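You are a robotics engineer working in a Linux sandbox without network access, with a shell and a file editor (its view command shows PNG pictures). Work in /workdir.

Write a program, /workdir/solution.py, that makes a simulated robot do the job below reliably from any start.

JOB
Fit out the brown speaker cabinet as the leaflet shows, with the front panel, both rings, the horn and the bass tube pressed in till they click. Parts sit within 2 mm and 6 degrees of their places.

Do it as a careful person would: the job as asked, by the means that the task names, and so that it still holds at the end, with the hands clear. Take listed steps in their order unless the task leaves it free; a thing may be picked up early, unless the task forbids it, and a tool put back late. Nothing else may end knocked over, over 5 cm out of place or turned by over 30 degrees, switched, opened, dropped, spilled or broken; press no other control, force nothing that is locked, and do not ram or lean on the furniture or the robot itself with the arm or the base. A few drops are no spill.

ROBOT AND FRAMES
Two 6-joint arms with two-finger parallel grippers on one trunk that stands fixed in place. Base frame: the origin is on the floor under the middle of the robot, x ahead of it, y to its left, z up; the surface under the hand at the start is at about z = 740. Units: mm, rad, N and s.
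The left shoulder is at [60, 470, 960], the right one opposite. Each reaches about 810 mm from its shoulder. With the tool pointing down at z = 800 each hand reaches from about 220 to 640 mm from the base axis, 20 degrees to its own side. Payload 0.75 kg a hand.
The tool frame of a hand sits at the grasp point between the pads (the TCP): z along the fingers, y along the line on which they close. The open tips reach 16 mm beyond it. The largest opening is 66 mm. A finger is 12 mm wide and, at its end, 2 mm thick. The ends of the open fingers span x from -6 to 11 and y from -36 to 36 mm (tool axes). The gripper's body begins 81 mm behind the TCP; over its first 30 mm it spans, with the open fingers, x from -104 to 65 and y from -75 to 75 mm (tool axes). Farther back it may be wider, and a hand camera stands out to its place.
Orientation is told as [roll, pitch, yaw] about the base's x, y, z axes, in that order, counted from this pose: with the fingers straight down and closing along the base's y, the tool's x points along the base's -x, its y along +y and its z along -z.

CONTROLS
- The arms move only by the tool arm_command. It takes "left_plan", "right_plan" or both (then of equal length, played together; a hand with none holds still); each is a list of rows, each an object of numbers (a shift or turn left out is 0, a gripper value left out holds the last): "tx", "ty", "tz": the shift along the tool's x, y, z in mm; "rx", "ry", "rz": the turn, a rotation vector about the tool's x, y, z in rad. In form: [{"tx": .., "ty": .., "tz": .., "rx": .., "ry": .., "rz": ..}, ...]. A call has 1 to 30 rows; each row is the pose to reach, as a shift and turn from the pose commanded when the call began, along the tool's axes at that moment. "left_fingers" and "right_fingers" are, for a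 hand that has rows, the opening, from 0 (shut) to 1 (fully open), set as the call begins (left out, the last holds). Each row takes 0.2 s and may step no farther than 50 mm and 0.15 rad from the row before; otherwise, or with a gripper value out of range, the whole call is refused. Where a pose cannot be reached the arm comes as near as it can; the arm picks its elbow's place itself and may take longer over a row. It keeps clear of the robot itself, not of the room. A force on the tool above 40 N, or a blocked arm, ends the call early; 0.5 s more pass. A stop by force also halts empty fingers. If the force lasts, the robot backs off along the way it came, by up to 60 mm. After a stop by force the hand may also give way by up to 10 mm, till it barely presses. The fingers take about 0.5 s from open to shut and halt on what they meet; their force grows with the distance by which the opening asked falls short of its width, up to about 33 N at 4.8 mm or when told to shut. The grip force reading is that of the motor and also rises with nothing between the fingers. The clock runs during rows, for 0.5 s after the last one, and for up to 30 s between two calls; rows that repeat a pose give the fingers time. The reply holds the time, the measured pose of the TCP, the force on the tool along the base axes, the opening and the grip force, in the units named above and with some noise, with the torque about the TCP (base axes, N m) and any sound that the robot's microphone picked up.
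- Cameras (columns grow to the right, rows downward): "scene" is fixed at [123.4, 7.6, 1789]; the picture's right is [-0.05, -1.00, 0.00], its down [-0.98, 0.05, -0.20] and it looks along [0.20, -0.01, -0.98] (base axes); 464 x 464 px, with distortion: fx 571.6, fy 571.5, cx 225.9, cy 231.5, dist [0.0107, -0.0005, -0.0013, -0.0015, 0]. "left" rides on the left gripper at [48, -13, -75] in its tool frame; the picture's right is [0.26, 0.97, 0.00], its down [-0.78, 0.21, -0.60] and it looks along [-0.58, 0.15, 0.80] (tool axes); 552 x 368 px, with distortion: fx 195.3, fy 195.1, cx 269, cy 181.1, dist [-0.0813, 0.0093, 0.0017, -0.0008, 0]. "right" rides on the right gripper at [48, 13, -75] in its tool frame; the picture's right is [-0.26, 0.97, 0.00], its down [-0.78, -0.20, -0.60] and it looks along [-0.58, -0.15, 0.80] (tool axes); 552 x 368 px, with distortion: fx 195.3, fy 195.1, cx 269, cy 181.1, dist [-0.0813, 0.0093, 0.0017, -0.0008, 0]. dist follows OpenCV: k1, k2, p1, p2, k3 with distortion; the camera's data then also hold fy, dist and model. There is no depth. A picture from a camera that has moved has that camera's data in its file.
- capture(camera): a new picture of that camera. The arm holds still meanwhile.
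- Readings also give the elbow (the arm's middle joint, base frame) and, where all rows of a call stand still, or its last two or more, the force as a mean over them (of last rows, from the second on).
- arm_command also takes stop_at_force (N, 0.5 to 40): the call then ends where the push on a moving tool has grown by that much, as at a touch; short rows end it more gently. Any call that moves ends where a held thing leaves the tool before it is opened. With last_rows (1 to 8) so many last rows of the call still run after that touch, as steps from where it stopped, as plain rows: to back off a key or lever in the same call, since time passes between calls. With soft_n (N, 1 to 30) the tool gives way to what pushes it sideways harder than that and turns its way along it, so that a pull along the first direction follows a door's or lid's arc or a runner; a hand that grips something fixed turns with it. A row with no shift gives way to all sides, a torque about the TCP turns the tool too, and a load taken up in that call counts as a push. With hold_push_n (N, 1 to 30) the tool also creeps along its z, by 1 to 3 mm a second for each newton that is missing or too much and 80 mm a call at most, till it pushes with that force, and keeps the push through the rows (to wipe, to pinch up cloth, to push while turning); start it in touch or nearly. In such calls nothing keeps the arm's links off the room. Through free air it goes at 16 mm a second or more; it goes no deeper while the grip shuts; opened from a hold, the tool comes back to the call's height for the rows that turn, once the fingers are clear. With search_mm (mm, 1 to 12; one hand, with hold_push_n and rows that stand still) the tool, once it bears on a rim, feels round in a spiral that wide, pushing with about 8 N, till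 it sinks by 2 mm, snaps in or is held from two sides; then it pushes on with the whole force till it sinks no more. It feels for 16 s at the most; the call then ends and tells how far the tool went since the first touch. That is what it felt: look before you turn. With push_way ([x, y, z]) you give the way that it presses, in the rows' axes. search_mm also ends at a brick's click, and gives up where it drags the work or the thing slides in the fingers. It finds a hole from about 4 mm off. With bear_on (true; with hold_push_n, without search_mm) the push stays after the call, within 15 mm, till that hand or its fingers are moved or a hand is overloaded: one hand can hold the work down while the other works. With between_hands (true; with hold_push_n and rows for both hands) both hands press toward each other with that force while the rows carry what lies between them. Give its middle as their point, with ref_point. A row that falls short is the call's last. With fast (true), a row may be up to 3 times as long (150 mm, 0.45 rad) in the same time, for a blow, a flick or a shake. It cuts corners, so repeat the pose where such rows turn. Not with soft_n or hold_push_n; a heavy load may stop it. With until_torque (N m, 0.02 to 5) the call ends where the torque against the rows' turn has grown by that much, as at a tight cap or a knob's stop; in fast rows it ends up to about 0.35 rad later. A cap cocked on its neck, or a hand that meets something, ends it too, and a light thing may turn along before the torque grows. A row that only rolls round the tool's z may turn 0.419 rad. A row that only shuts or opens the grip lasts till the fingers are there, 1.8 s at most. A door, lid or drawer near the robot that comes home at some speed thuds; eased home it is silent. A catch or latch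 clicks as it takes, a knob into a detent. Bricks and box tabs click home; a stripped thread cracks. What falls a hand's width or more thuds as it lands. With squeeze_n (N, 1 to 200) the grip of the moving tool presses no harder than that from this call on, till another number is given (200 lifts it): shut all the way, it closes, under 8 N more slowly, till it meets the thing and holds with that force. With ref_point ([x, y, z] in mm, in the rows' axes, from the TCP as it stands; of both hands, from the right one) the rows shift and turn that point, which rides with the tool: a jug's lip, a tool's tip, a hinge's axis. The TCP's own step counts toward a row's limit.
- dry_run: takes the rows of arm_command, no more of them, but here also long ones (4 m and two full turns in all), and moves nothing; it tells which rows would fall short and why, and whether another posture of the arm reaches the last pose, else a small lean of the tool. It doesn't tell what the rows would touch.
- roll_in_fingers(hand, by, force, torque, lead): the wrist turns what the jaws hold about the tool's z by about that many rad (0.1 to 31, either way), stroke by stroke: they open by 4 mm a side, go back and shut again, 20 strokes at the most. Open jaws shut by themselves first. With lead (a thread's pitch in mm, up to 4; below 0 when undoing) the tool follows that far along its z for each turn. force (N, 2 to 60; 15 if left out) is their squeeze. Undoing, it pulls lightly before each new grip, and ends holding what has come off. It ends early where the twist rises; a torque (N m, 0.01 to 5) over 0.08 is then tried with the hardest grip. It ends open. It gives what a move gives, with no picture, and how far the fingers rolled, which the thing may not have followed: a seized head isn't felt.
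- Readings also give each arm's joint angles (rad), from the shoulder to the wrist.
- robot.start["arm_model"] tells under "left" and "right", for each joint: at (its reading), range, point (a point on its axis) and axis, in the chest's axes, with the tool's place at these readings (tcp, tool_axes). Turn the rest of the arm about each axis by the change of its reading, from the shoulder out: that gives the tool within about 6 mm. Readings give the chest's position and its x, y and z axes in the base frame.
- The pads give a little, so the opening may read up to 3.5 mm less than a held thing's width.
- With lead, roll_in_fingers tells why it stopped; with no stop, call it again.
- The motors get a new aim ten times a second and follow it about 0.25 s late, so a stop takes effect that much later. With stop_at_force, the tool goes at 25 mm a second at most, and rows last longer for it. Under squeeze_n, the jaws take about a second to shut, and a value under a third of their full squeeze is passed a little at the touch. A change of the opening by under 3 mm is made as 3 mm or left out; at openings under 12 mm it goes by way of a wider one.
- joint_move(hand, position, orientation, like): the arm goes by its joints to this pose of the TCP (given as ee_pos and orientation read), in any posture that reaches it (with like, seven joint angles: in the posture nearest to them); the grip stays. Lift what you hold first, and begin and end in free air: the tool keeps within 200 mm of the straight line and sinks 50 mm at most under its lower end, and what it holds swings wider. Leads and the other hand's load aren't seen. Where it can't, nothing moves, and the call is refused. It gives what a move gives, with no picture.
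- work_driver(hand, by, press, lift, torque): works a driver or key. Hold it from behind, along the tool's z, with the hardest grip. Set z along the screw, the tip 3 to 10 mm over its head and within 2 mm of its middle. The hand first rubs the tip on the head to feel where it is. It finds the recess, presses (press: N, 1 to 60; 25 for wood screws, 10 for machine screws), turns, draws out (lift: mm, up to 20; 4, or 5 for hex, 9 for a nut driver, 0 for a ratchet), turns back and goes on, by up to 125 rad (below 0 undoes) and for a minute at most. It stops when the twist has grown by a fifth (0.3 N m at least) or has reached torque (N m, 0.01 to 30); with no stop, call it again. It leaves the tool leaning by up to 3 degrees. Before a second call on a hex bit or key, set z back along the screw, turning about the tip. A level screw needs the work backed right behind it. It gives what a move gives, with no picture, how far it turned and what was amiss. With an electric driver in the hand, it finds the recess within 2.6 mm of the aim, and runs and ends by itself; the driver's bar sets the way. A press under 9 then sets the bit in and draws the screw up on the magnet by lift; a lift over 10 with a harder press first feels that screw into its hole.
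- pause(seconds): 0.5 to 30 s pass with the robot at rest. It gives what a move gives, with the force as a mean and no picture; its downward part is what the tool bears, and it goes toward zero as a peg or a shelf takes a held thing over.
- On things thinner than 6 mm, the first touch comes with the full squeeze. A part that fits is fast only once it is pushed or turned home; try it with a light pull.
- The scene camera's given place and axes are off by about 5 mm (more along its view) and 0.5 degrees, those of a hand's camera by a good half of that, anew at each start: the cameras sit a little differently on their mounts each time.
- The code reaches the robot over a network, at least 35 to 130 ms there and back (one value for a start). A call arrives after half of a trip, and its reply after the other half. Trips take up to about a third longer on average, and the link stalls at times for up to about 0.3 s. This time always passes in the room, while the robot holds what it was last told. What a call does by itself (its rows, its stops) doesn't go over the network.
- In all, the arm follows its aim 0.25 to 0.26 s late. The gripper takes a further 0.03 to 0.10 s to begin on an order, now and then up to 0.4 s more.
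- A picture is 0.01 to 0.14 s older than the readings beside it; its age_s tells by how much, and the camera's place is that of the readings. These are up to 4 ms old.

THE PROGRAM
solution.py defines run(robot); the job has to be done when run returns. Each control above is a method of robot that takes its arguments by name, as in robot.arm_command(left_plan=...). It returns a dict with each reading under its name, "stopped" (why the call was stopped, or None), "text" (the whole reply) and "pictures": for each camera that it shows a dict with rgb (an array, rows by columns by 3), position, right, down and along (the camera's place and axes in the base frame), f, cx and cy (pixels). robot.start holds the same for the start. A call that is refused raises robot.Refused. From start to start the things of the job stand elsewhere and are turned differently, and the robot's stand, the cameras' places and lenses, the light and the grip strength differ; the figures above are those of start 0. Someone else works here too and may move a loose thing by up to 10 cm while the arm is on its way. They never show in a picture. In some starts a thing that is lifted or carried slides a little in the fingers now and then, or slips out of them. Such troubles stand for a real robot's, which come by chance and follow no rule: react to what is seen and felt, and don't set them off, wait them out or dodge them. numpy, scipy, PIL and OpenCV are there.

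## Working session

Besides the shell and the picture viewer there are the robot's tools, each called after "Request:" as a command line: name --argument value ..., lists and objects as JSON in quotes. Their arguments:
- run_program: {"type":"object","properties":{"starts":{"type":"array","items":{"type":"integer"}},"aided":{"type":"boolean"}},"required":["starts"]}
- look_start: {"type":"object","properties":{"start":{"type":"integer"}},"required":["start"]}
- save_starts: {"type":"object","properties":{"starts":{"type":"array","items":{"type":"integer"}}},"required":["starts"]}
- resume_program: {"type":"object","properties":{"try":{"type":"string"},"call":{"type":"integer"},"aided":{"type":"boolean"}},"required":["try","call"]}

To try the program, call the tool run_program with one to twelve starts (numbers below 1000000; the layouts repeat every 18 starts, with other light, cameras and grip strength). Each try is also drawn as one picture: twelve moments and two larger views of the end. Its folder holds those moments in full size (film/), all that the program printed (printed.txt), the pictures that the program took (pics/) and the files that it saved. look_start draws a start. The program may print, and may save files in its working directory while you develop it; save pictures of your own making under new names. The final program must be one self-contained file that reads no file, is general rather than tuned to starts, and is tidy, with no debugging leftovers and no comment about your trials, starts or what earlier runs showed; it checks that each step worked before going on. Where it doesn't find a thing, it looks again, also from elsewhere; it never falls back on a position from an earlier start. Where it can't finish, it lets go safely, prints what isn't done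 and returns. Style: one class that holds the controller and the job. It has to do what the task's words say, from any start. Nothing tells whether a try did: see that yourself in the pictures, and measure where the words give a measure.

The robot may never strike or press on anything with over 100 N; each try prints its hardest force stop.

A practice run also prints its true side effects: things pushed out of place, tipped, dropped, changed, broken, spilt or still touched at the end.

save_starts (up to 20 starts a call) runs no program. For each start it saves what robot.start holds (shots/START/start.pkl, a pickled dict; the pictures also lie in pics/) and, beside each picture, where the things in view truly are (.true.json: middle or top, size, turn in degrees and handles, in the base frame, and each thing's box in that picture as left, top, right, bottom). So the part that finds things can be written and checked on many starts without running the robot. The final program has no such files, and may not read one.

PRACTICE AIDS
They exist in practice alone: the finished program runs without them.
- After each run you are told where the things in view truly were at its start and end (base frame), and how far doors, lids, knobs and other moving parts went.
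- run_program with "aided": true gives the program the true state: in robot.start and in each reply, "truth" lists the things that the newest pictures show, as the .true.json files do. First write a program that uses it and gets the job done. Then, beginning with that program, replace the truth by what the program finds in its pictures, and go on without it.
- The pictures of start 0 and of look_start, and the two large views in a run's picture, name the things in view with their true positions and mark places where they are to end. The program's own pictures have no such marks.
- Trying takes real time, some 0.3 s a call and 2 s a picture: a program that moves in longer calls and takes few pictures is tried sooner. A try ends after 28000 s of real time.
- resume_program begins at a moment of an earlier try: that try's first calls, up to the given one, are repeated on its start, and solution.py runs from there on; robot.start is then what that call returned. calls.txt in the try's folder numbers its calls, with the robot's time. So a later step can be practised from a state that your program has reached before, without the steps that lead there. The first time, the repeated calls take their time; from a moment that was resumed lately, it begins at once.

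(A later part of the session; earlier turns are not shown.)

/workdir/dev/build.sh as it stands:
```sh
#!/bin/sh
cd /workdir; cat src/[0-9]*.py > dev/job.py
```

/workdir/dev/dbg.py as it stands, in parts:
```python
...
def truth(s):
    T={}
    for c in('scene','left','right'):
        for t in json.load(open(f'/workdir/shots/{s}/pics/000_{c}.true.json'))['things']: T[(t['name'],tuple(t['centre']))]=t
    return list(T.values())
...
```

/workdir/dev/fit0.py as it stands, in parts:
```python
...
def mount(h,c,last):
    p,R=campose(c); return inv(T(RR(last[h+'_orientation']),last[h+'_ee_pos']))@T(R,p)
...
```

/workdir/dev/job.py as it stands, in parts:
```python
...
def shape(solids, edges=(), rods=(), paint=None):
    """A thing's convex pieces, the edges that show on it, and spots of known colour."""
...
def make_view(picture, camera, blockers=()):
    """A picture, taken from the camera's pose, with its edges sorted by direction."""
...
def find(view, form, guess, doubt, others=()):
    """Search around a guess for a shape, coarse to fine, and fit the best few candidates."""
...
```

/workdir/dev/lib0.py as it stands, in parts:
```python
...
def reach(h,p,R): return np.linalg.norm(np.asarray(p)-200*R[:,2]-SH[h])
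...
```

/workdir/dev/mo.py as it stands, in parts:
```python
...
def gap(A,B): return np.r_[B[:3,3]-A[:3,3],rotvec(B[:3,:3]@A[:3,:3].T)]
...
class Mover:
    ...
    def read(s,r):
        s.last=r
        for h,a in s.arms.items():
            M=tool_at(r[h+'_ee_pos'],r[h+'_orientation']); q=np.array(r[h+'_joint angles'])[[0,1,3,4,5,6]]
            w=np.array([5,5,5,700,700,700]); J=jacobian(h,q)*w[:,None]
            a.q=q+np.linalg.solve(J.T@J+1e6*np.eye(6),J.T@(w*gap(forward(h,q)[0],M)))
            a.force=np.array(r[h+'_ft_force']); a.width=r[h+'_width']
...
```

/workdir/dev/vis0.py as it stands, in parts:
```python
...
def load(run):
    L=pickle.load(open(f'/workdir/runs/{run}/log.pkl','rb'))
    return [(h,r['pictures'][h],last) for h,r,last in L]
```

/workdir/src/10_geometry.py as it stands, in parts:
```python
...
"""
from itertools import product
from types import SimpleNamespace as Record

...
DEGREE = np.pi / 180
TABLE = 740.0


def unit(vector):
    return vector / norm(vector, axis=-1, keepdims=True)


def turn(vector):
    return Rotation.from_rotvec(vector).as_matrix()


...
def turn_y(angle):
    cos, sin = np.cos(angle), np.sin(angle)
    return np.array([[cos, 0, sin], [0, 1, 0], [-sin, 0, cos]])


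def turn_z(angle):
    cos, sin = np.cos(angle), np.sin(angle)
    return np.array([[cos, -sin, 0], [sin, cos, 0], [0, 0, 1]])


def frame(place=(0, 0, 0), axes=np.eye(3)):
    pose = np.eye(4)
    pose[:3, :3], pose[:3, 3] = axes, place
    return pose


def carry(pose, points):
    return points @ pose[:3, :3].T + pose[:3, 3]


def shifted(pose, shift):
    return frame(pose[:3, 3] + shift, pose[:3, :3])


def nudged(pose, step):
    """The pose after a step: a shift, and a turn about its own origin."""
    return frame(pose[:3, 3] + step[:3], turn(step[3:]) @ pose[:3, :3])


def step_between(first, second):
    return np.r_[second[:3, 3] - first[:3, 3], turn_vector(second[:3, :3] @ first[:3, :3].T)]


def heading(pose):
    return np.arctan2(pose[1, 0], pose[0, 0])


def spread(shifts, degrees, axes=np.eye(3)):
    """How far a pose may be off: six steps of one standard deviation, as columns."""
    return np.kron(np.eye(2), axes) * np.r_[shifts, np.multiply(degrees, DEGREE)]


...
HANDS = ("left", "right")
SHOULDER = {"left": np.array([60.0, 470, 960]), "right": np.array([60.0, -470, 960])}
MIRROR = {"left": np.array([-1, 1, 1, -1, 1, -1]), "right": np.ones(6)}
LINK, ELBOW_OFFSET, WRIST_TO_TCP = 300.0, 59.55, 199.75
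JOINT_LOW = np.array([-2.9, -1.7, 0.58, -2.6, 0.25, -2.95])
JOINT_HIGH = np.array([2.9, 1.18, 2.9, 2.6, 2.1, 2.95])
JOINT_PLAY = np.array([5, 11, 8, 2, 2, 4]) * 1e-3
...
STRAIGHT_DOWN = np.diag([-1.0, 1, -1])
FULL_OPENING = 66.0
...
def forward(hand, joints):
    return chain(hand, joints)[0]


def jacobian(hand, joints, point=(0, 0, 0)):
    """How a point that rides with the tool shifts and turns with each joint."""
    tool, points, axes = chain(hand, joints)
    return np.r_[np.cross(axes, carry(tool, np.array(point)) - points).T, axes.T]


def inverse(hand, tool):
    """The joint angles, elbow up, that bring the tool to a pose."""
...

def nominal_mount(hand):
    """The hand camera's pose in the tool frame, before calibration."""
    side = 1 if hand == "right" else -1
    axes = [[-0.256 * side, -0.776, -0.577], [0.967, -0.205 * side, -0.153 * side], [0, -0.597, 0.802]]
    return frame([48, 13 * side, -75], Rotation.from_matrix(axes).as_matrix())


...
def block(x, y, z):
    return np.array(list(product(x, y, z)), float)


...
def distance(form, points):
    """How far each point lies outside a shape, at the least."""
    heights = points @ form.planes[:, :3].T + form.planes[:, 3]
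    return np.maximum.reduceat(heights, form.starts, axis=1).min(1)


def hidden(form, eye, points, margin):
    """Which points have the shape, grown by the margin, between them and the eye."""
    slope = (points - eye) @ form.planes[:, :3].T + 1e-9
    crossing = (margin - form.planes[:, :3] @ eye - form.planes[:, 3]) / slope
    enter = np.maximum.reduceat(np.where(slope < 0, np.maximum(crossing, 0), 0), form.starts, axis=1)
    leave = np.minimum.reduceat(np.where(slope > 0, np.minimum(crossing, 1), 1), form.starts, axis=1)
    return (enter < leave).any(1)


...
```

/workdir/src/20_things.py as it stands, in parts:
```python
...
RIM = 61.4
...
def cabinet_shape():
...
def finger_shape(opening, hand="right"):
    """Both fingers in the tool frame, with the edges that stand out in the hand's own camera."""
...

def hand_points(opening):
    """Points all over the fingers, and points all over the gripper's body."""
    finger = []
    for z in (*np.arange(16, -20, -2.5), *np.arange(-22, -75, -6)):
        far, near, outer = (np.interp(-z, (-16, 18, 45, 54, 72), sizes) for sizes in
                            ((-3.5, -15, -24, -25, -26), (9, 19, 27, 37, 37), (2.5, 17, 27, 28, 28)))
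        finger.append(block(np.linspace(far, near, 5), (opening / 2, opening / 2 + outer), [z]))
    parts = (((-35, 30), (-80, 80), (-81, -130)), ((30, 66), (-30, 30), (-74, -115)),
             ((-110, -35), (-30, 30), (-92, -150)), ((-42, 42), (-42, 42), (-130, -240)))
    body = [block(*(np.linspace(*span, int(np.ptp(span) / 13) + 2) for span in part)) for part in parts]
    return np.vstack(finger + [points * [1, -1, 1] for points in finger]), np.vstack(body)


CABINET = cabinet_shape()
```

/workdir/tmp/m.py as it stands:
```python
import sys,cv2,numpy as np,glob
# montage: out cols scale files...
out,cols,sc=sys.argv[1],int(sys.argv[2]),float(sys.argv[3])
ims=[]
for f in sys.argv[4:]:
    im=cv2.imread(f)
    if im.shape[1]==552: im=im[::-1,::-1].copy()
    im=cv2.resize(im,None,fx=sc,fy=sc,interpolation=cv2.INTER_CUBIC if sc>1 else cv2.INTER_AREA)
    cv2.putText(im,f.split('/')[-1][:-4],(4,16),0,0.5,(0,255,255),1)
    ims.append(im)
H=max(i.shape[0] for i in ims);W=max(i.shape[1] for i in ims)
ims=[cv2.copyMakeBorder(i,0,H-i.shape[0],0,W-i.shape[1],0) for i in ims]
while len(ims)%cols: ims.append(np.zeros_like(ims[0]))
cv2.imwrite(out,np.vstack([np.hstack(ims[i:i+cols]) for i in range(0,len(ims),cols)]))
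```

View /workdir/tmp/a.png

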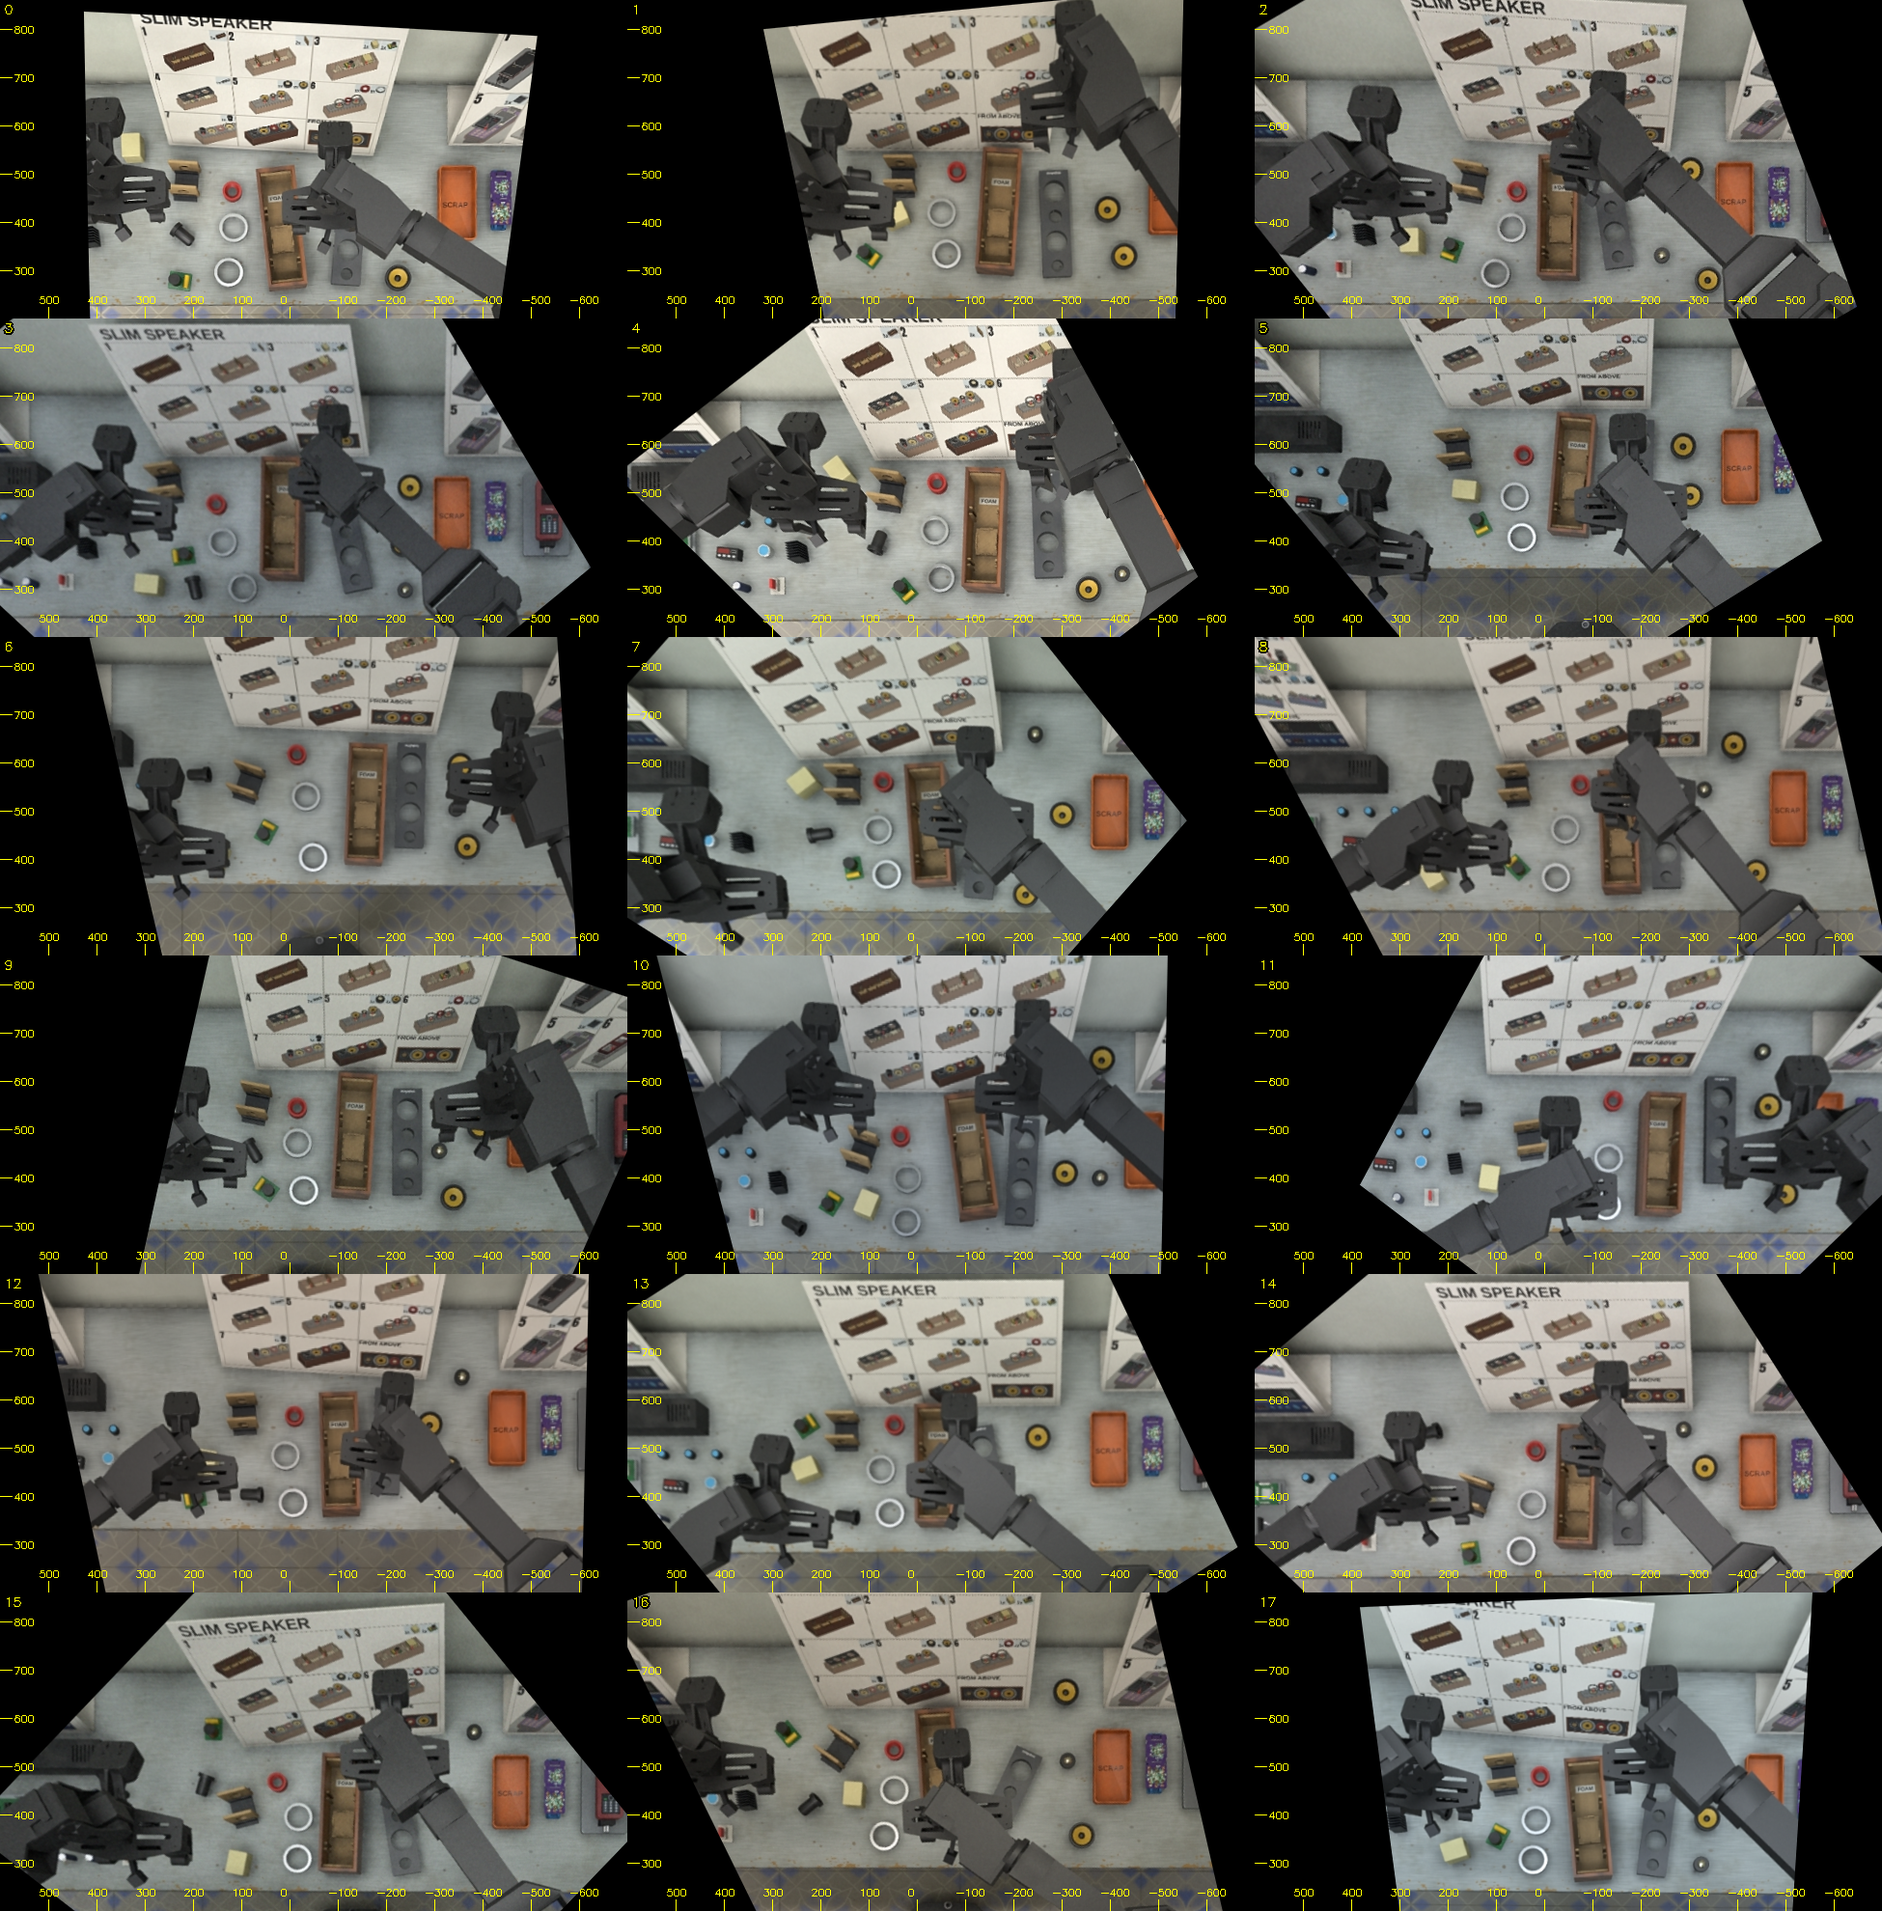

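```bash
cd /workdir; cat > src/40_motion.py <<'E'
# ---------------------------------------------------------------- the robot at work


class Trouble(Exception):
    """A step did not work."""


class SpeakerFitter:
    """Controls both arms and does the job with them."""

    def __init__(self, robot):
        self.robot = robot
        self.arms = [Record(hand=hand, offsets=np.zeros(6), mount=nominal_mount(hand), load=None,
                            sag=np.zeros(6), play=JOINT_PLAY.copy(), command=None, parked=False,
                            friction_doubt=np.tile(np.diag([0.012, 0.003]) ** 2, (3, 1, 1)))
                     for hand in HANDS]
        self.cabinet, self.leaflet = thing("cabinet"), thing("leaflet")
        self.things = [self.cabinet]
        self.clicks = 0
        self.note(robot.start)

    # ------------------------------------------------------------ moving

    def note(self, reply):
        """Take over a reply's readings.  The joint angles are rounded, so the TCP's place sharpens them."""
        self.reply = reply
        for arm in self.arms:
            joints = np.array(reply[arm.hand + "_joint angles"])[[0, 1, 3, 4, 5, 6]]
            axes = Rotation.from_euler("xyz", reply[arm.hand + "_orientation"]).as_matrix() @ STRAIGHT_DOWN
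            miss = step_between(forward(arm.hand, joints), frame(reply[arm.hand + "_ee_pos"], axes))
            weights = np.repeat([5e-3, 0.7], 3)
            slopes = jacobian(arm.hand, joints) * weights[:, None]
            arm.reading = joints + np.linalg.solve(slopes.T @ slopes + np.eye(6), slopes.T @ (weights * miss))
            arm.force = np.array(reply[arm.hand + "_ft_force"])
            arm.opening = reply[arm.hand + "_width"]

    def joints(self, arm):
        return arm.reading + arm.offsets

    def tool(self, arm):
        return forward(arm.hand, self.joints(arm))

    def take_control(self, arm):
        """Rows count from the commanded pose, which no reading tells, so command a known one."""
        arm.command = shifted(forward(arm.hand, arm.reading), 5 * Z)
        angles = Rotation.from_matrix(arm.command[:3, :3] @ STRAIGHT_DOWN).as_euler("xyz")
        self.note(self.robot.joint_move(hand=arm.hand, position=arm.command[:3, 3].tolist(),
                                        orientation=angles.tolist(), like=self.reply[arm.hand + "_joint angles"]))
        arm.aim = inverse(arm.hand, arm.command)
        arm.sag[:3] = (arm.aim - arm.reading)[:3]

    def send(self, arm, aims, **options):
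        """Give the motors these aims, one after the other.  Tells whether nothing stopped them."""
        poses, last = [], arm.aim
        for aim in aims:
            step = step_between(forward(arm.hand, last), forward(arm.hand, aim))
            count = int(max(norm(step[:3]) / 42, norm(step[3:]) / 0.13)) + 1
            poses += [forward(arm.hand, between) for between in np.linspace(last, aim, count + 1)[1:]]
            last = aim
        for first in range(0, len(poses), 30):
            steps = [step_between(np.eye(4), inv(arm.command) @ pose) for pose in poses[first:first + 30]]
            rows = [dict(zip(("tx", "ty", "tz", "rx", "ry", "rz"), step.tolist())) for step in steps]
            self.note(self.robot.arm_command(**{arm.hand + "_plan": rows}, **options))
            self.clicks += "click" in self.reply["text"]
            arm.command = forward(arm.hand, arm.reading) if self.reply["stopped"] else poses[first + len(rows) - 1]
            arm.aim = inverse(arm.hand, arm.command)
            if "out of reach" in self.reply["text"]:
                self.take_control(arm)
                return False
            if self.reply["stopped"]:
                return False
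        return True

    def learn_friction(self, arm, wanted, ways, travelled):
        """Correct each big joint's sag and play by how far it fell short in free air."""
        for joint in np.nonzero(ways[:3])[0]:
            doubt = arm.friction_doubt[joint] + np.diag([0.02 * travelled + 4e-4, 2e-4]) ** 2
            share = np.array([1, ways[joint]])
            gain = doubt @ share / (share @ doubt @ share + 0.0016**2)
            change = gain * np.clip((wanted - self.joints(arm))[joint], -0.02, 0.02)
            arm.sag[joint] += change[0]
            arm.play[joint] = np.clip(arm.play[joint] + change[1], 0.002, 0.02)
            arm.friction_doubt[joint] = doubt - np.outer(gain, share @ doubt)

    def follow(self, arm, path, **options):
        """Go along joint angles, aiming ahead by what gravity and friction hold back."""
        start, ways, aims = self.joints(arm), np.zeros(6), []
        for before, joints in zip([start, *path], path):
            ways = np.where(np.abs(joints - before) > 1e-5, np.sign(joints - before), ways)
            aims.append(joints - arm.offsets + arm.sag + arm.play * ways)
        if not self.send(arm, aims + [aims[-1], aims[-1] - arm.play * ways * [1, 1, 1, 0, 0, 0]], **options):
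            raise Trouble(f"the {arm.hand} arm was stopped on its way")
        self.learn_friction(arm, path[-1], ways, norm((path[-1] - start)[1:3]))

    def glide(self, arm, goal, pace=20, **options):
        self.follow(arm, straight_path(arm.hand, self.tool(arm), goal, pace), **options)

    def inch(self, arm, goal, point=(0, 0, 0), free=True):
        """One small move that puts a point of the tool where the goal has it.

        The wrist sticks and slips, so it moves only where it is well off; the big joints do the rest.
        """
        joints, point = self.joints(arm), np.array(point)
        change = inverse(arm.hand, goal) - joints
        change[3:] *= np.abs(change[3:]) > 0.013
        levers = jacobian(arm.hand, joints, point)[:3, :3]
        change[:3] += np.linalg.solve(levers, carry(goal, point) - carry(forward(arm.hand, joints + change), point))
        change[:3] *= np.abs(change[:3]) * norm(levers, axis=0) > 0.2
        ways = np.sign(change)
        aim = arm.reading + change + arm.sag + arm.play * ways
        aim[3:] = np.where(ways[3:], aim[3:], arm.aim[3:])
        if self.send(arm, [aim]) and free:
            self.learn_friction(arm, joints + change, ways, 0)

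    def settle(self, arm, goal, point=(0, 0, 0), tolerance=0.5):
        for _ in range(5):
            miss = step_between(self.tool(arm) @ frame(point), goal @ frame(point))
            if norm(miss[:3]) < tolerance and norm(miss[3:]) < 0.02:
                break
            self.inch(arm, goal, point)

    def set_fingers(self, arm, opening, squeeze=200):
        self.send(arm, [arm.aim], squeeze_n=squeeze, **{arm.hand + "_fingers": min(opening / FULL_OPENING, 1.0)})

    # ------------------------------------------------------------ keeping clear

    def room_for(self, points, ignore=()):
        """How far points stay from the table, the leaflets and all things but those to ignore."""
        room = min(points[:, 2].min() - TABLE, AMPLE)
        for other in self.things:
            if other.pose is not None and not any(other is ignored for ignored in ignore):
                room = min(room, gap(other.form, other.pose, points))
        return min(room, self.room_at_back(points))

    def room_at_back(self, points):
        """The leaflet and those of the next jobs stand in a row, with gaps only where a part lies."""
        if self.leaflet.pose is None:
            return AMPLE
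        local = carry(inv(self.leaflet.pose), points)
        in_front = -carry(frame(axes=turn_y(-LEAFLET_LEAN)), local)[:, 0]
        for other in self.things:
            if other.pose is not None:
                depth, across, _ = carry(inv(self.leaflet.pose), other.pose[:3, 3])
                if depth > -50 and abs(across) > LEAFLET_WIDTH / 2:
                    aside = np.minimum(np.abs(local[:, 1]) - LEAFLET_WIDTH / 2, 70 - np.abs(local[:, 1] - across))
                    in_front = np.maximum(in_front, np.minimum(aside, depth + 80 - local[:, 0]))
        return in_front.min()

    def room_in_flight(self, arm, tool):
        """The room around a hand and its load, with low things allowed for that nobody has looked at."""
        points = [carry(tool, points) for points in hand_points(round(arm.opening))]
        if arm.load:
            points.append(carry(tool @ arm.grip, arm.load.form.corners))
        points = np.vstack(points)
        return min(self.room_for(points, [arm.load]), points[:, 2].min() - TABLE - CLUTTER + AMPLE / 2)

    def routes(self, arm, goal):
        """Ways to the goal, the lowest first: each is a list of legs."""
        start, hand = self.tool(arm), arm.hand
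        top = max(start[2, 3], goal[2, 3])
        for rise, draw_in in product((0, 20, 45, 80, 130), (0, 60, 140)):
            ends = [shifted(pose, (top + rise - pose[2, 3]) * Z) for pose in (start, goal)]
            ends = [drawn_in(hand, pose, draw_in) for pose in ends]
            yield [straight_path(hand, start, ends[0]), joint_path(hand, *ends), straight_path(hand, ends[1], goal)]

    def travel(self, arm, goal):
        """Go to a pose through free air.  The way may be tight only near ends that are tight."""
        for other in self.arms:
            if other is not arm and not other.parked:
                self.park(other)
        arm.parked = False
        self.go_round(arm, goal)

    def go_round(self, arm, goal):
        ends = [(pose[:3, 3], self.room_in_flight(arm, pose) - 1.5) for pose in (self.tool(arm), goal)]
        for route in self.routes(arm, goal):
            path = sum(route, [])
            tools = (forward(arm.hand, joints) for joints in path)
            if all(self.room_in_flight(arm, tool) >= min(18, *(room + 0.15 * norm(tool[:3, 3] - place)
                                                               for place, room in ends)) for tool in tools):
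                return self.follow(arm, path)
        raise Trouble(f"the {arm.hand} arm has no free way")

    def park(self, arm):
        """Bring a hand to its own side, out of the other's way and of the scene camera's view."""
        side = np.sign(SHOULDER[arm.hand][1])
        self.go_round(arm, frame([270, 590 * side, 980], turn_z(0.3 * side) @ STRAIGHT_DOWN))
        arm.parked = True

E
python3 - <<'E'
import re
p='/workdir/src/10_geometry.py'; s=open(p).read()
s=s.replace('''from itertools import product
''','''from functools import cache
from itertools import product
''')
s=s.replace('''def nominal_mount(hand):''','''def joint_margin(hand, joints):
    """How far the joints stay from the ends of their travel."""
    angles = joints * MIRROR[hand]
    return np.minimum(angles - JOINT_LOW, JOINT_HIGH - angles).min()


def drawn_in(hand, tool, by):
    """The pose moved toward the shoulder by so much, and farther if it is out of reach."""
    wrist = tool[:3, 3] - WRIST_TO_TCP * tool[:3, 2] - SHOULDER[hand]
    out = norm(wrist[:2])
    by = max(min(by, out - 250), out - np.sqrt(max(WRIST_REACH**2 - wrist[2] ** 2, 1)), 0)
    return shifted(tool, -by * unit(wrist * [1, 1, 0]))


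def eased(step, pace):
    """Shares of a step, one for each row, that start and stop softly."""
    count = int(1.5 * max(norm(step[:3]) / pace, norm(step[3:]) / 0.11) + 1.9)
    share = np.arange(1, count + 1) / count
    return share**2 * (3 - 2 * share)


def straight_path(hand, start, goal, pace=30):
    step = step_between(start, goal)
    return [inverse(hand, nudged(start, share * step)) for share in eased(step, pace)]


def joint_path(hand, start, goal, pace=35):
    first, last = inverse(hand, start), inverse(hand, goal)
    step = np.r_[goal[:3, 3] - start[:3, 3], norm(last - first), 0, 0]
    return [first + share * (last - first) for share in eased(step, pace)]


def nominal_mount(hand):''')
s=s.replace("LINK, ELBOW_OFFSET, WRIST_TO_TCP = 300.0, 59.55, 199.75","LINK, ELBOW_OFFSET, WRIST_TO_TCP, WRIST_REACH = 300.0, 59.55, 199.75, 594.0")
s=s.replace('''def hidden(form''','''def gap(form, pose, points):
    """The least distance from points to a shape, as far as it is less than ample."""
    local = carry(inv(pose), points)
    near = local[((local > form.low - AMPLE) & (local < form.high + AMPLE)).all(1)]
    return distance(form, near).min(initial=AMPLE) if len(near) else AMPLE


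def hidden(form''')
s=s.replace("TABLE = 740.0\n","TABLE = 740.0\nCLUTTER = 40.0\nAMPLE = 25.0\n")
open(p,'w').write(s)
p='/workdir/src/20_things.py'; s=open(p).read()
s=s.replace('def hand_points','@cache\ndef hand_points')
s=s.replace('''    body = [block(*(np.linspace(*span, int(np.ptp(span) / 13) + 2) for span in part)) for part in parts]
''','''    body = [block(*(np.linspace(*span, int(np.ptp(span) / 14) + 2) for span in part)) for part in parts]
    body = [points[((points == points.min(0)) | (points == points.max(0))).any(1)] for points in body]
''')
s=s.replace('''CABINET = cabinet_shape()
''','''LEAFLET_LEAN, LEAFLET_WIDTH = 23 * DEGREE, 420.0
FORMS = {"cabinet": cabinet_shape(), "leaflet": None}


def thing(name):
    return Record(name=name, form=FORMS[name], pose=None)

''')
open(p,'w').write(s)
E
cat > src/50_sight.py <<'E'
    # ------------------------------------------------------------ looking

    def snapshot(self, arm):
        return self.robot.capture(camera=arm.hand)["pictures"][arm.hand]

    def look(self, arm):
        tool = self.tool(arm)
        return make_view(self.snapshot(arm), tool @ arm.mount, [(finger_shape(arm.opening, arm.hand), tool)])

    def viewpoints(self, arm, point, distances, room, tilts=(0, 0.3, 0.6, 0.9)):
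        """Free poses in reach from which a hand's camera sees a point, clear of the fingers."""
        outward = np.arctan2(*(point - SHOULDER[arm.hand])[1::-1])
        for away, tilt, lean, spin in product(distances, tilts, (0, -0.45, 0.45), (0, -0.6, 0.6, -1.2, 1.2)):
            axes = turn_z(outward) @ turn(lean * X) @ turn_y(-tilt) @ turn_z(spin) @ STRAIGHT_DOWN
            tool = frame(point - axes @ (arm.mount[:3, 3] + away * unit(np.array([-0.15, 0, 1]))), axes)
            if joint_margin(arm.hand, inverse(arm.hand, tool)) > 0.08:
                points = carry(tool, np.vstack(hand_points(FULL_OPENING)))
                if self.room_for(points - (room - 20) * Z) > 20 and points[:, 2].min() > TABLE + CLUTTER + room:
                    yield tool

    def calibrate(self, arm):
        """Find the joints' offsets and the camera's seat from views of the cabinet and the fingertips."""
        middle = carry(self.cabinet.pose, RIM * Z)
        poses = list(self.viewpoints(arm, middle, (160, 200, 250, 320, 400), 45))
        shots = []
        for pose in most_telling(arm.hand, poses, middle, 7):
            self.travel(arm, pose)
            shots.append(Record(reading=arm.reading, view=make_view(self.snapshot(arm), np.eye(4))))
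        result = solve_calibration(arm.hand, shots, arm.opening, self.cabinet.pose)
        if result.agreeing < 5:
            raise Trouble(f"the {arm.hand} camera's views of the cabinet don't agree")
        arm.offsets, arm.mount, self.cabinet.pose = result.offsets, result.mount, result.cabinet

E
cat > src/35_calibration.py <<'E'
# ---------------------------------------------------------------- calibration

# What is unknown: six joint offsets, the camera's seat, and the cabinet's place and heading.
UNKNOWN = np.r_[np.array([0.7, 0.7, 0.7, 2.2, 2.2, 2.2]) * DEGREE, 4, 4, 4, [0.3 * DEGREE] * 3, 9, 9, 1.2 * DEGREE]


def rig_of(hand, cabinet, errors):
    errors = errors * UNKNOWN
    return Record(offsets=errors[:6], mount=nudged(nominal_mount(hand), errors[6:12]),
                  cabinet=nudged(cabinet, np.r_[errors[12:14], 0, 0, 0, errors[14]]))


def expected(hand, cabinet, errors, reading):
    """The pose of the cabinet in the camera's frame at a reading; with none, that of the fingers."""
    rig = rig_of(hand, cabinet, errors)
    return inv(rig.mount) if reading is None else inv(forward(hand, reading + rig.offsets) @ rig.mount) @ rig.cabinet


def sensitivity(hand, cabinet, errors, reading):
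    pose = expected(hand, cabinet, errors, reading)
    return np.array([step_between(pose, expected(hand, cabinet, errors + step, reading))
                     for step in np.eye(len(errors)) * 0.01]).T / 0.01


def root(covariance):
    sizes, ways = np.linalg.eigh(covariance)
    return ways * np.sqrt(np.maximum(sizes, 0))


def most_telling(hand, poses, point, count):
    """Of many viewpoints, the few that tell most about what is unknown."""
    gains = []
    for pose in poses:
        away = norm(pose[:3, 3] - point) / 100 + 0.7
        slopes = sensitivity(hand, frame(point), 0 * UNKNOWN, inverse(hand, pose))
        slopes /= np.repeat([0.3 * away**2, 0.2 * DEGREE * away], 3)[:, None]
        gains.append(slopes.T @ slopes)
    certainty, chosen = np.eye(len(UNKNOWN)), []
    for _ in range(min(count, len(poses))):
        best = max(set(range(len(poses))) - set(chosen), key=lambda k: np.linalg.slogdet(certainty + gains[k])[1])
        chosen.append(best)
        certainty = certainty + gains[best]
    return sorted((poses[k] for k in chosen), key=lambda pose: inverse(hand, pose)[5])


def solve_calibration(hand, shots, opening, cabinet):
    """Find fingers and cabinet in each shot and fit the unknowns to that, with ever narrower searches."""
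    errors, covariance = 0 * UNKNOWN, np.eye(len(UNKNOWN))
    fingers, unsteady = finger_shape(opening, hand), spread([0.4] * 3, [0.15] * 3) ** 2
    for width in (1.0, 0.15, 0.03, 0):
        sightings = []
        for shot, form in product(shots, (fingers, FORMS["cabinet"])):
            reading = None if form is fingers else shot.reading
            slopes = sensitivity(hand, cabinet, errors, reading)
            doubt = root(slopes @ (4 * covariance + width**2 * np.eye(len(errors))) @ slopes.T / 5 ** (width == 1) + 9 * unsteady)
            found = find(shot.view, form, expected(hand, cabinet, errors, reading), doubt)
            if found and form is fingers:
                shot.view.blockers = [(fingers, found.pose)]
            if found and found.quality > 0.4:
                sightings.append((reading, found.pose, inv(root(found.covariance + unsteady))))

        def misses(errors):
            return [weight @ step_between(expected(hand, cabinet, errors, reading), pose)
                    for reading, pose, weight in sightings]

        for scale in (20, 6, 3):
            trust = [1 / np.hypot(1, norm(miss) / scale) for miss in misses(errors)]
            solution = least_squares(lambda errors: np.r_[np.concatenate([share * miss for share, miss in zip(trust, misses(errors))]), errors],
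                                     errors, max_nfev=4)
            errors, covariance = solution.x, inv(solution.jac.T @ solution.jac)
    rig = rig_of(hand, cabinet, errors)
    rig.misses = [norm(miss) for miss, (reading, _, _) in zip(misses(errors), sightings) if reading is not None]
    rig.agreeing = sum(miss < 5 for miss in rig.misses)
    rig.covariance = covariance
    return rig


E
sh dev/build.sh; cd dev; python3 -c "import job; print([len(p) for p in job.hand_points(66)])"; grep -n -i "truth" -r /workdir/runs/003_start0/solution.py | head; head -c 1500 /workdir/runs/003_start0/printed.txt
```

```text
[480, 834]
['Refused', 'start']
left [ 330.  300. 1020.] [0, 0, 0] -> [330.8, 298.2, 1018.8] [0.002, 0.006, 0.0] [2.0, -1.0, 0.4] None [] 0.75 1.2
clock: 1.2
left_ee_pos: [330.8, 298.2, 1018.8]
left_orientation: [0.002, 0.006, 0.0]
left_ft_force: [2.0, -1.0, 0.4]
left_ft_torque: [-0.02, 0.02, 0.02]
left_width: 66.0
left_gripper_force: 0.1
left_joint angles: [0.565, -0.113, 0.0, 1.838, 0.002, 1.422, 0.564]
left_elbow: [82.1, 455.9, 1264.9]
right_ee_pos: [344.0, -71.5, 964.4]
right_orientation: [-0.019, 0.016, 0.007]
right_ft_force: [-0.8, -2.5, -0.8]
right_ft_torque: [0.03, -0.02, -0.01]
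right_width: 66.0
right_gripper_force: 0.1
right_joint angles: [0.951, 0.499, 0.0, 1.175, 0.002, 1.494, 0.942]
right_elbow: [174.1, -309.9, 1195.0]
left joints allow a turn about the tool's z of: [3.491, -2.443]
chest position: [-0.1, 0.0, 960.0]
chest axes: [[1.0, 0.0, 0.0], [0.0, 1.0, 0.0], [0.0, 0.0, 1.0]]
right [ 500.  125. 1030.] [0, -0.6, 0.0] -> [403.7, 2.1, 990.2] [-0.012, -0.214, 0.002] [-1.0, -2.8, 0.2] None [] 1.06 2.7
right [480. 125
```

```bash
cd /workdir; cat > solution.py <<'E'
import sys,os,pickle; sys.path.insert(0,'/workdir/dev')
from dbg import *
class Dev(SpeakerFitter):
    shots=[]; tag=''
    def snapshot(s,arm):
        p=super().snapshot(arm); s.shots.append(dict(tag=s.tag,hand=arm.hand,pic=p,reading=arm.reading,opening=arm.opening)); return p
def run(robot):
    k=int(os.getcwd().split('start')[-1])%18; T=truth(k); d=Dev(robot)
    for t in T:
        P=frame([*t['centre'][:2],740],turn_z(t['yaw']*DEGREE)); a,b,c=t['size']
        if 'speaker cab' in t['name']: d.cabinet.pose=P@frame([3,-4,0],turn_z(np.pi/2+.01))
        elif 'speaker leaf' in t['name']: d.leaflet.pose=P@frame(axes=turn_z(np.pi/2))@frame([-63,0,0])
        else:
            if 'tube' in t['name']: a=b=46
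            d.things.append(Record(name=t['name'],pose=P,form=shape([block((-a/2,a/2),(-b/2,b/2),(0,t['foot_top_z'][1]-740))])))
    try:
        for arm in d.arms: d.take_control(arm)
        for arm in d.arms: d.park(arm)
        scene=robot.capture(camera='scene')['pictures']['scene']
        for arm in d.arms[::-1]:
            d.tag='cal'; t0=time.time(); d.calibrate(arm); print(arm.hand,'offsets',arm.offsets/DEGREE,'mount',step_between(nominal_mount(arm.hand),arm.mount)*[1,1,1,57,57,57],'cab',d.cabinet.pose[:3,3],heading(d.cabinet.pose)/DEGREE,time.time()-t0)
            done=set()
            for t in d.things[1:]:
                n=t.name.split()[-1]
                if n in done or n in('tray','sink','fuse') or (t.pose[1,3]>0)!=(arm.hand=='left'): continue
                done.add(n); d.tag=n
                for pt in ([carry(t.pose,np.array([0,v,12.])) for v in(-70,70)] if n=='panel' else [carry(t.pose,t.form.high*Z*.6)]):
                    C=[]
                    for away,tilt,lean,spin in product((100,115,135),(0,.4,.8,1.0),(0,-.5,.5,-.9,.9),(0,-.8,.8,-1.5,1.5,2.4,-2.4)):
                        out=np.arctan2(*(pt-SHOULDER[arm.hand])[1::-1]); A=turn_z(out)@turn(lean*X)@turn_y(-tilt)@turn_z(spin)@STRAIGHT_DOWN
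                        M=frame(pt-A@(arm.mount[:3,3]+away*unit(np.array([-.25,0,1]))),A)
                        if joint_margin(arm.hand,inverse(arm.hand,M))<.1: continue
                        f,b=[carry(M,p) for p in hand_points(66)]
                        if d.room_for(f)>13 and d.room_for(b)>20 and b[:,2].min()>785 and f[:,2].min()>765: C.append((away,M,unit(carry(M,arm.mount[:3,3])-pt)))
                    ch=[]
                    for i in range(min(len(C),5 if n=='panel' else 8)):
                        ch.append(max(C,key=lambda c:min([norm(c[2]-o[2]) for o in ch]+[1])-.005*c[0]-.1*c[2][2]))
                    for c in sorted(ch,key=lambda c:inverse(arm.hand,c[1])[5]):
                        try: d.travel(arm,c[1])
                        except Trouble as e: print(n,e); continue
                        d.snapshot(arm)
                    print(n,len(C),end='; ')
        d.park(arm)
    finally:
        pickle.dump(dict(shots=d.shots,scene=scene,rig={a.hand:(a.offsets,a.mount) for a in d.arms},cabinet=d.cabinet.pose),open('log.pkl','wb'))
E
```

```text
(no output)
```

Request:
run_program --starts '[2]'

```text
start 2: the program crashed; ended at 72 s after 25 calls; force stops 0; side effects: none; picture: runs/013_start2/film.png
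truly, at the start (base frame, mm): brown speaker cabinet middle [401.0, -48.0, 771.0], turned -91.0 degrees; green crossover board middle [348.0, 176.0, 751.0], turned -110.0 degrees; foam block middle [361.0, 248.0, 758.0], turned 1.0 degrees; cabinet brace middle [459.0, 137.0, 768.0], turned -101.0 degrees; cabinet brace middle [506.0, 128.0, 768.0], turned -101.0 degrees; woofer middle [281.0, -343.0, 756.0], turned -43.0 degrees; woofer middle [500.0, -309.0, 756.0], turned 167.0 degrees; tweeter middle [333.0, -252.0, 752.0], turned -8.0 degrees; grey front panel middle [416.0, -151.0, 748.0], turned -82.0 degrees; silver trim ring middle [299.0, 86.0, 745.0], turned -78.0 degrees; silver trim ring middle [391.0, 53.0, 745.0], turned -92.0 degrees; red tweeter horn middle [465.0, 41.0, 747.0], turned 95.0 degrees; black bass tube middle [464.0, 276.0, 754.0], turned -49.0 degrees; speaker leaflet middle [622.0, -64.0, 887.0], turned -93.0 degrees; brace stand middle [483.0, 132.0, 748.0], turned -101.0 degrees; orange scrap tray middle [445.0, -400.0, 751.0], turned -90.0 degrees
truly, at the end (base frame, mm): brown speaker cabinet middle [352.0, -62.0, 771.0], turned -91.0 degrees; green crossover board middle [348.0, 176.0, 751.0], turned -110.0 degrees; foam block middle [361.0, 248.0, 758.0], turned 1.0 degrees; cabinet brace middle [459.0, 137.0, 768.0], turned -101.0 degrees; cabinet brace middle [506.0, 128.0, 768.0], turned -101.0 degrees; woofer middle [281.0, -343.0, 756.0], turned -43.0 degrees; woofer middle [500.0, -309.0, 756.0], turned 167.0 degrees; tweeter middle [333.0, -252.0, 752.0], turned -8.0 degrees; grey front panel middle [416.0, -151.0, 748.0], turned -82.0 degrees; silver trim ring middle [299.0, 86.0, 745.0], turned -78.0 degrees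; silver trim ring middle [391.0, 53.0, 745.0], turned -92.0 degrees; red tweeter horn middle [465.0, 41.0, 747.0], turned 95.0 degrees; black bass tube middle [464.0, 276.0, 754.0], turned -49.0 degrees; speaker leaflet middle [622.0, -64.0, 887.0], turned -93.0 degrees; blue capacitor middle [305.0, 515.0, 756.0], turned -55.0 degrees; blue capacitor middle [305.0, 460.0, 756.0], turned -140.0 degrees
Traceback (most recent call last):
  File "solution.py", line 21, in run
    d.tag='cal'; t0=time.time(); d.calibrate(arm); print(arm.hand,'offsets',arm.offsets/DEGREE,'mount',step_between(nominal_mount(arm.hand),arm.mount)*[1,1,1,57,57,57],'cab',d.cabinet.pose[:3,3],heading(d.cabinet.pose)/DEGREE,time.time()-t0)
                                 ~~~~~~~~~~~^^^^^
  File "/workdir/dev/job.py", line 812, in calibrate
    raise Trouble(f"the {arm.hand} camera's views of the cabinet don't agree")
job.Trouble: the right camera's views of the cabinet don't agree
```

```bash
cd /workdir; cat runs/013_start2/calls.txt | cut -c1-150; python3 tmp/m.py tmp/a.png 3 1.0 $(ls runs/013_start2/pics/*.png | grep -v 000_left)
```

```text
1 0.8 s joint_move
2 1.7 s joint_move
3 8.4 s arm_command
4 10.4 s arm_command
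5 17.1 s arm_command
6 18.5 s arm_command
7 18.6 s capture
8 26.1 s arm_command
9 28.9 s arm_command
10 29.0 s capture
11 33.8 s arm_command
12 34.0 s capture
13 41.0 s arm_command
14 43.4 s arm_command
15 43.5 s capture
16 48.6 s arm_command
17 48.7 s capture
18 55.4 s arm_command
19 57.0 s arm_command
20 57.2 s capture
21 62.5 s arm_command
22 62.6 s capture
23 69.4 s arm_command
24 72.0 s arm_command
25 72.1 s capture
```

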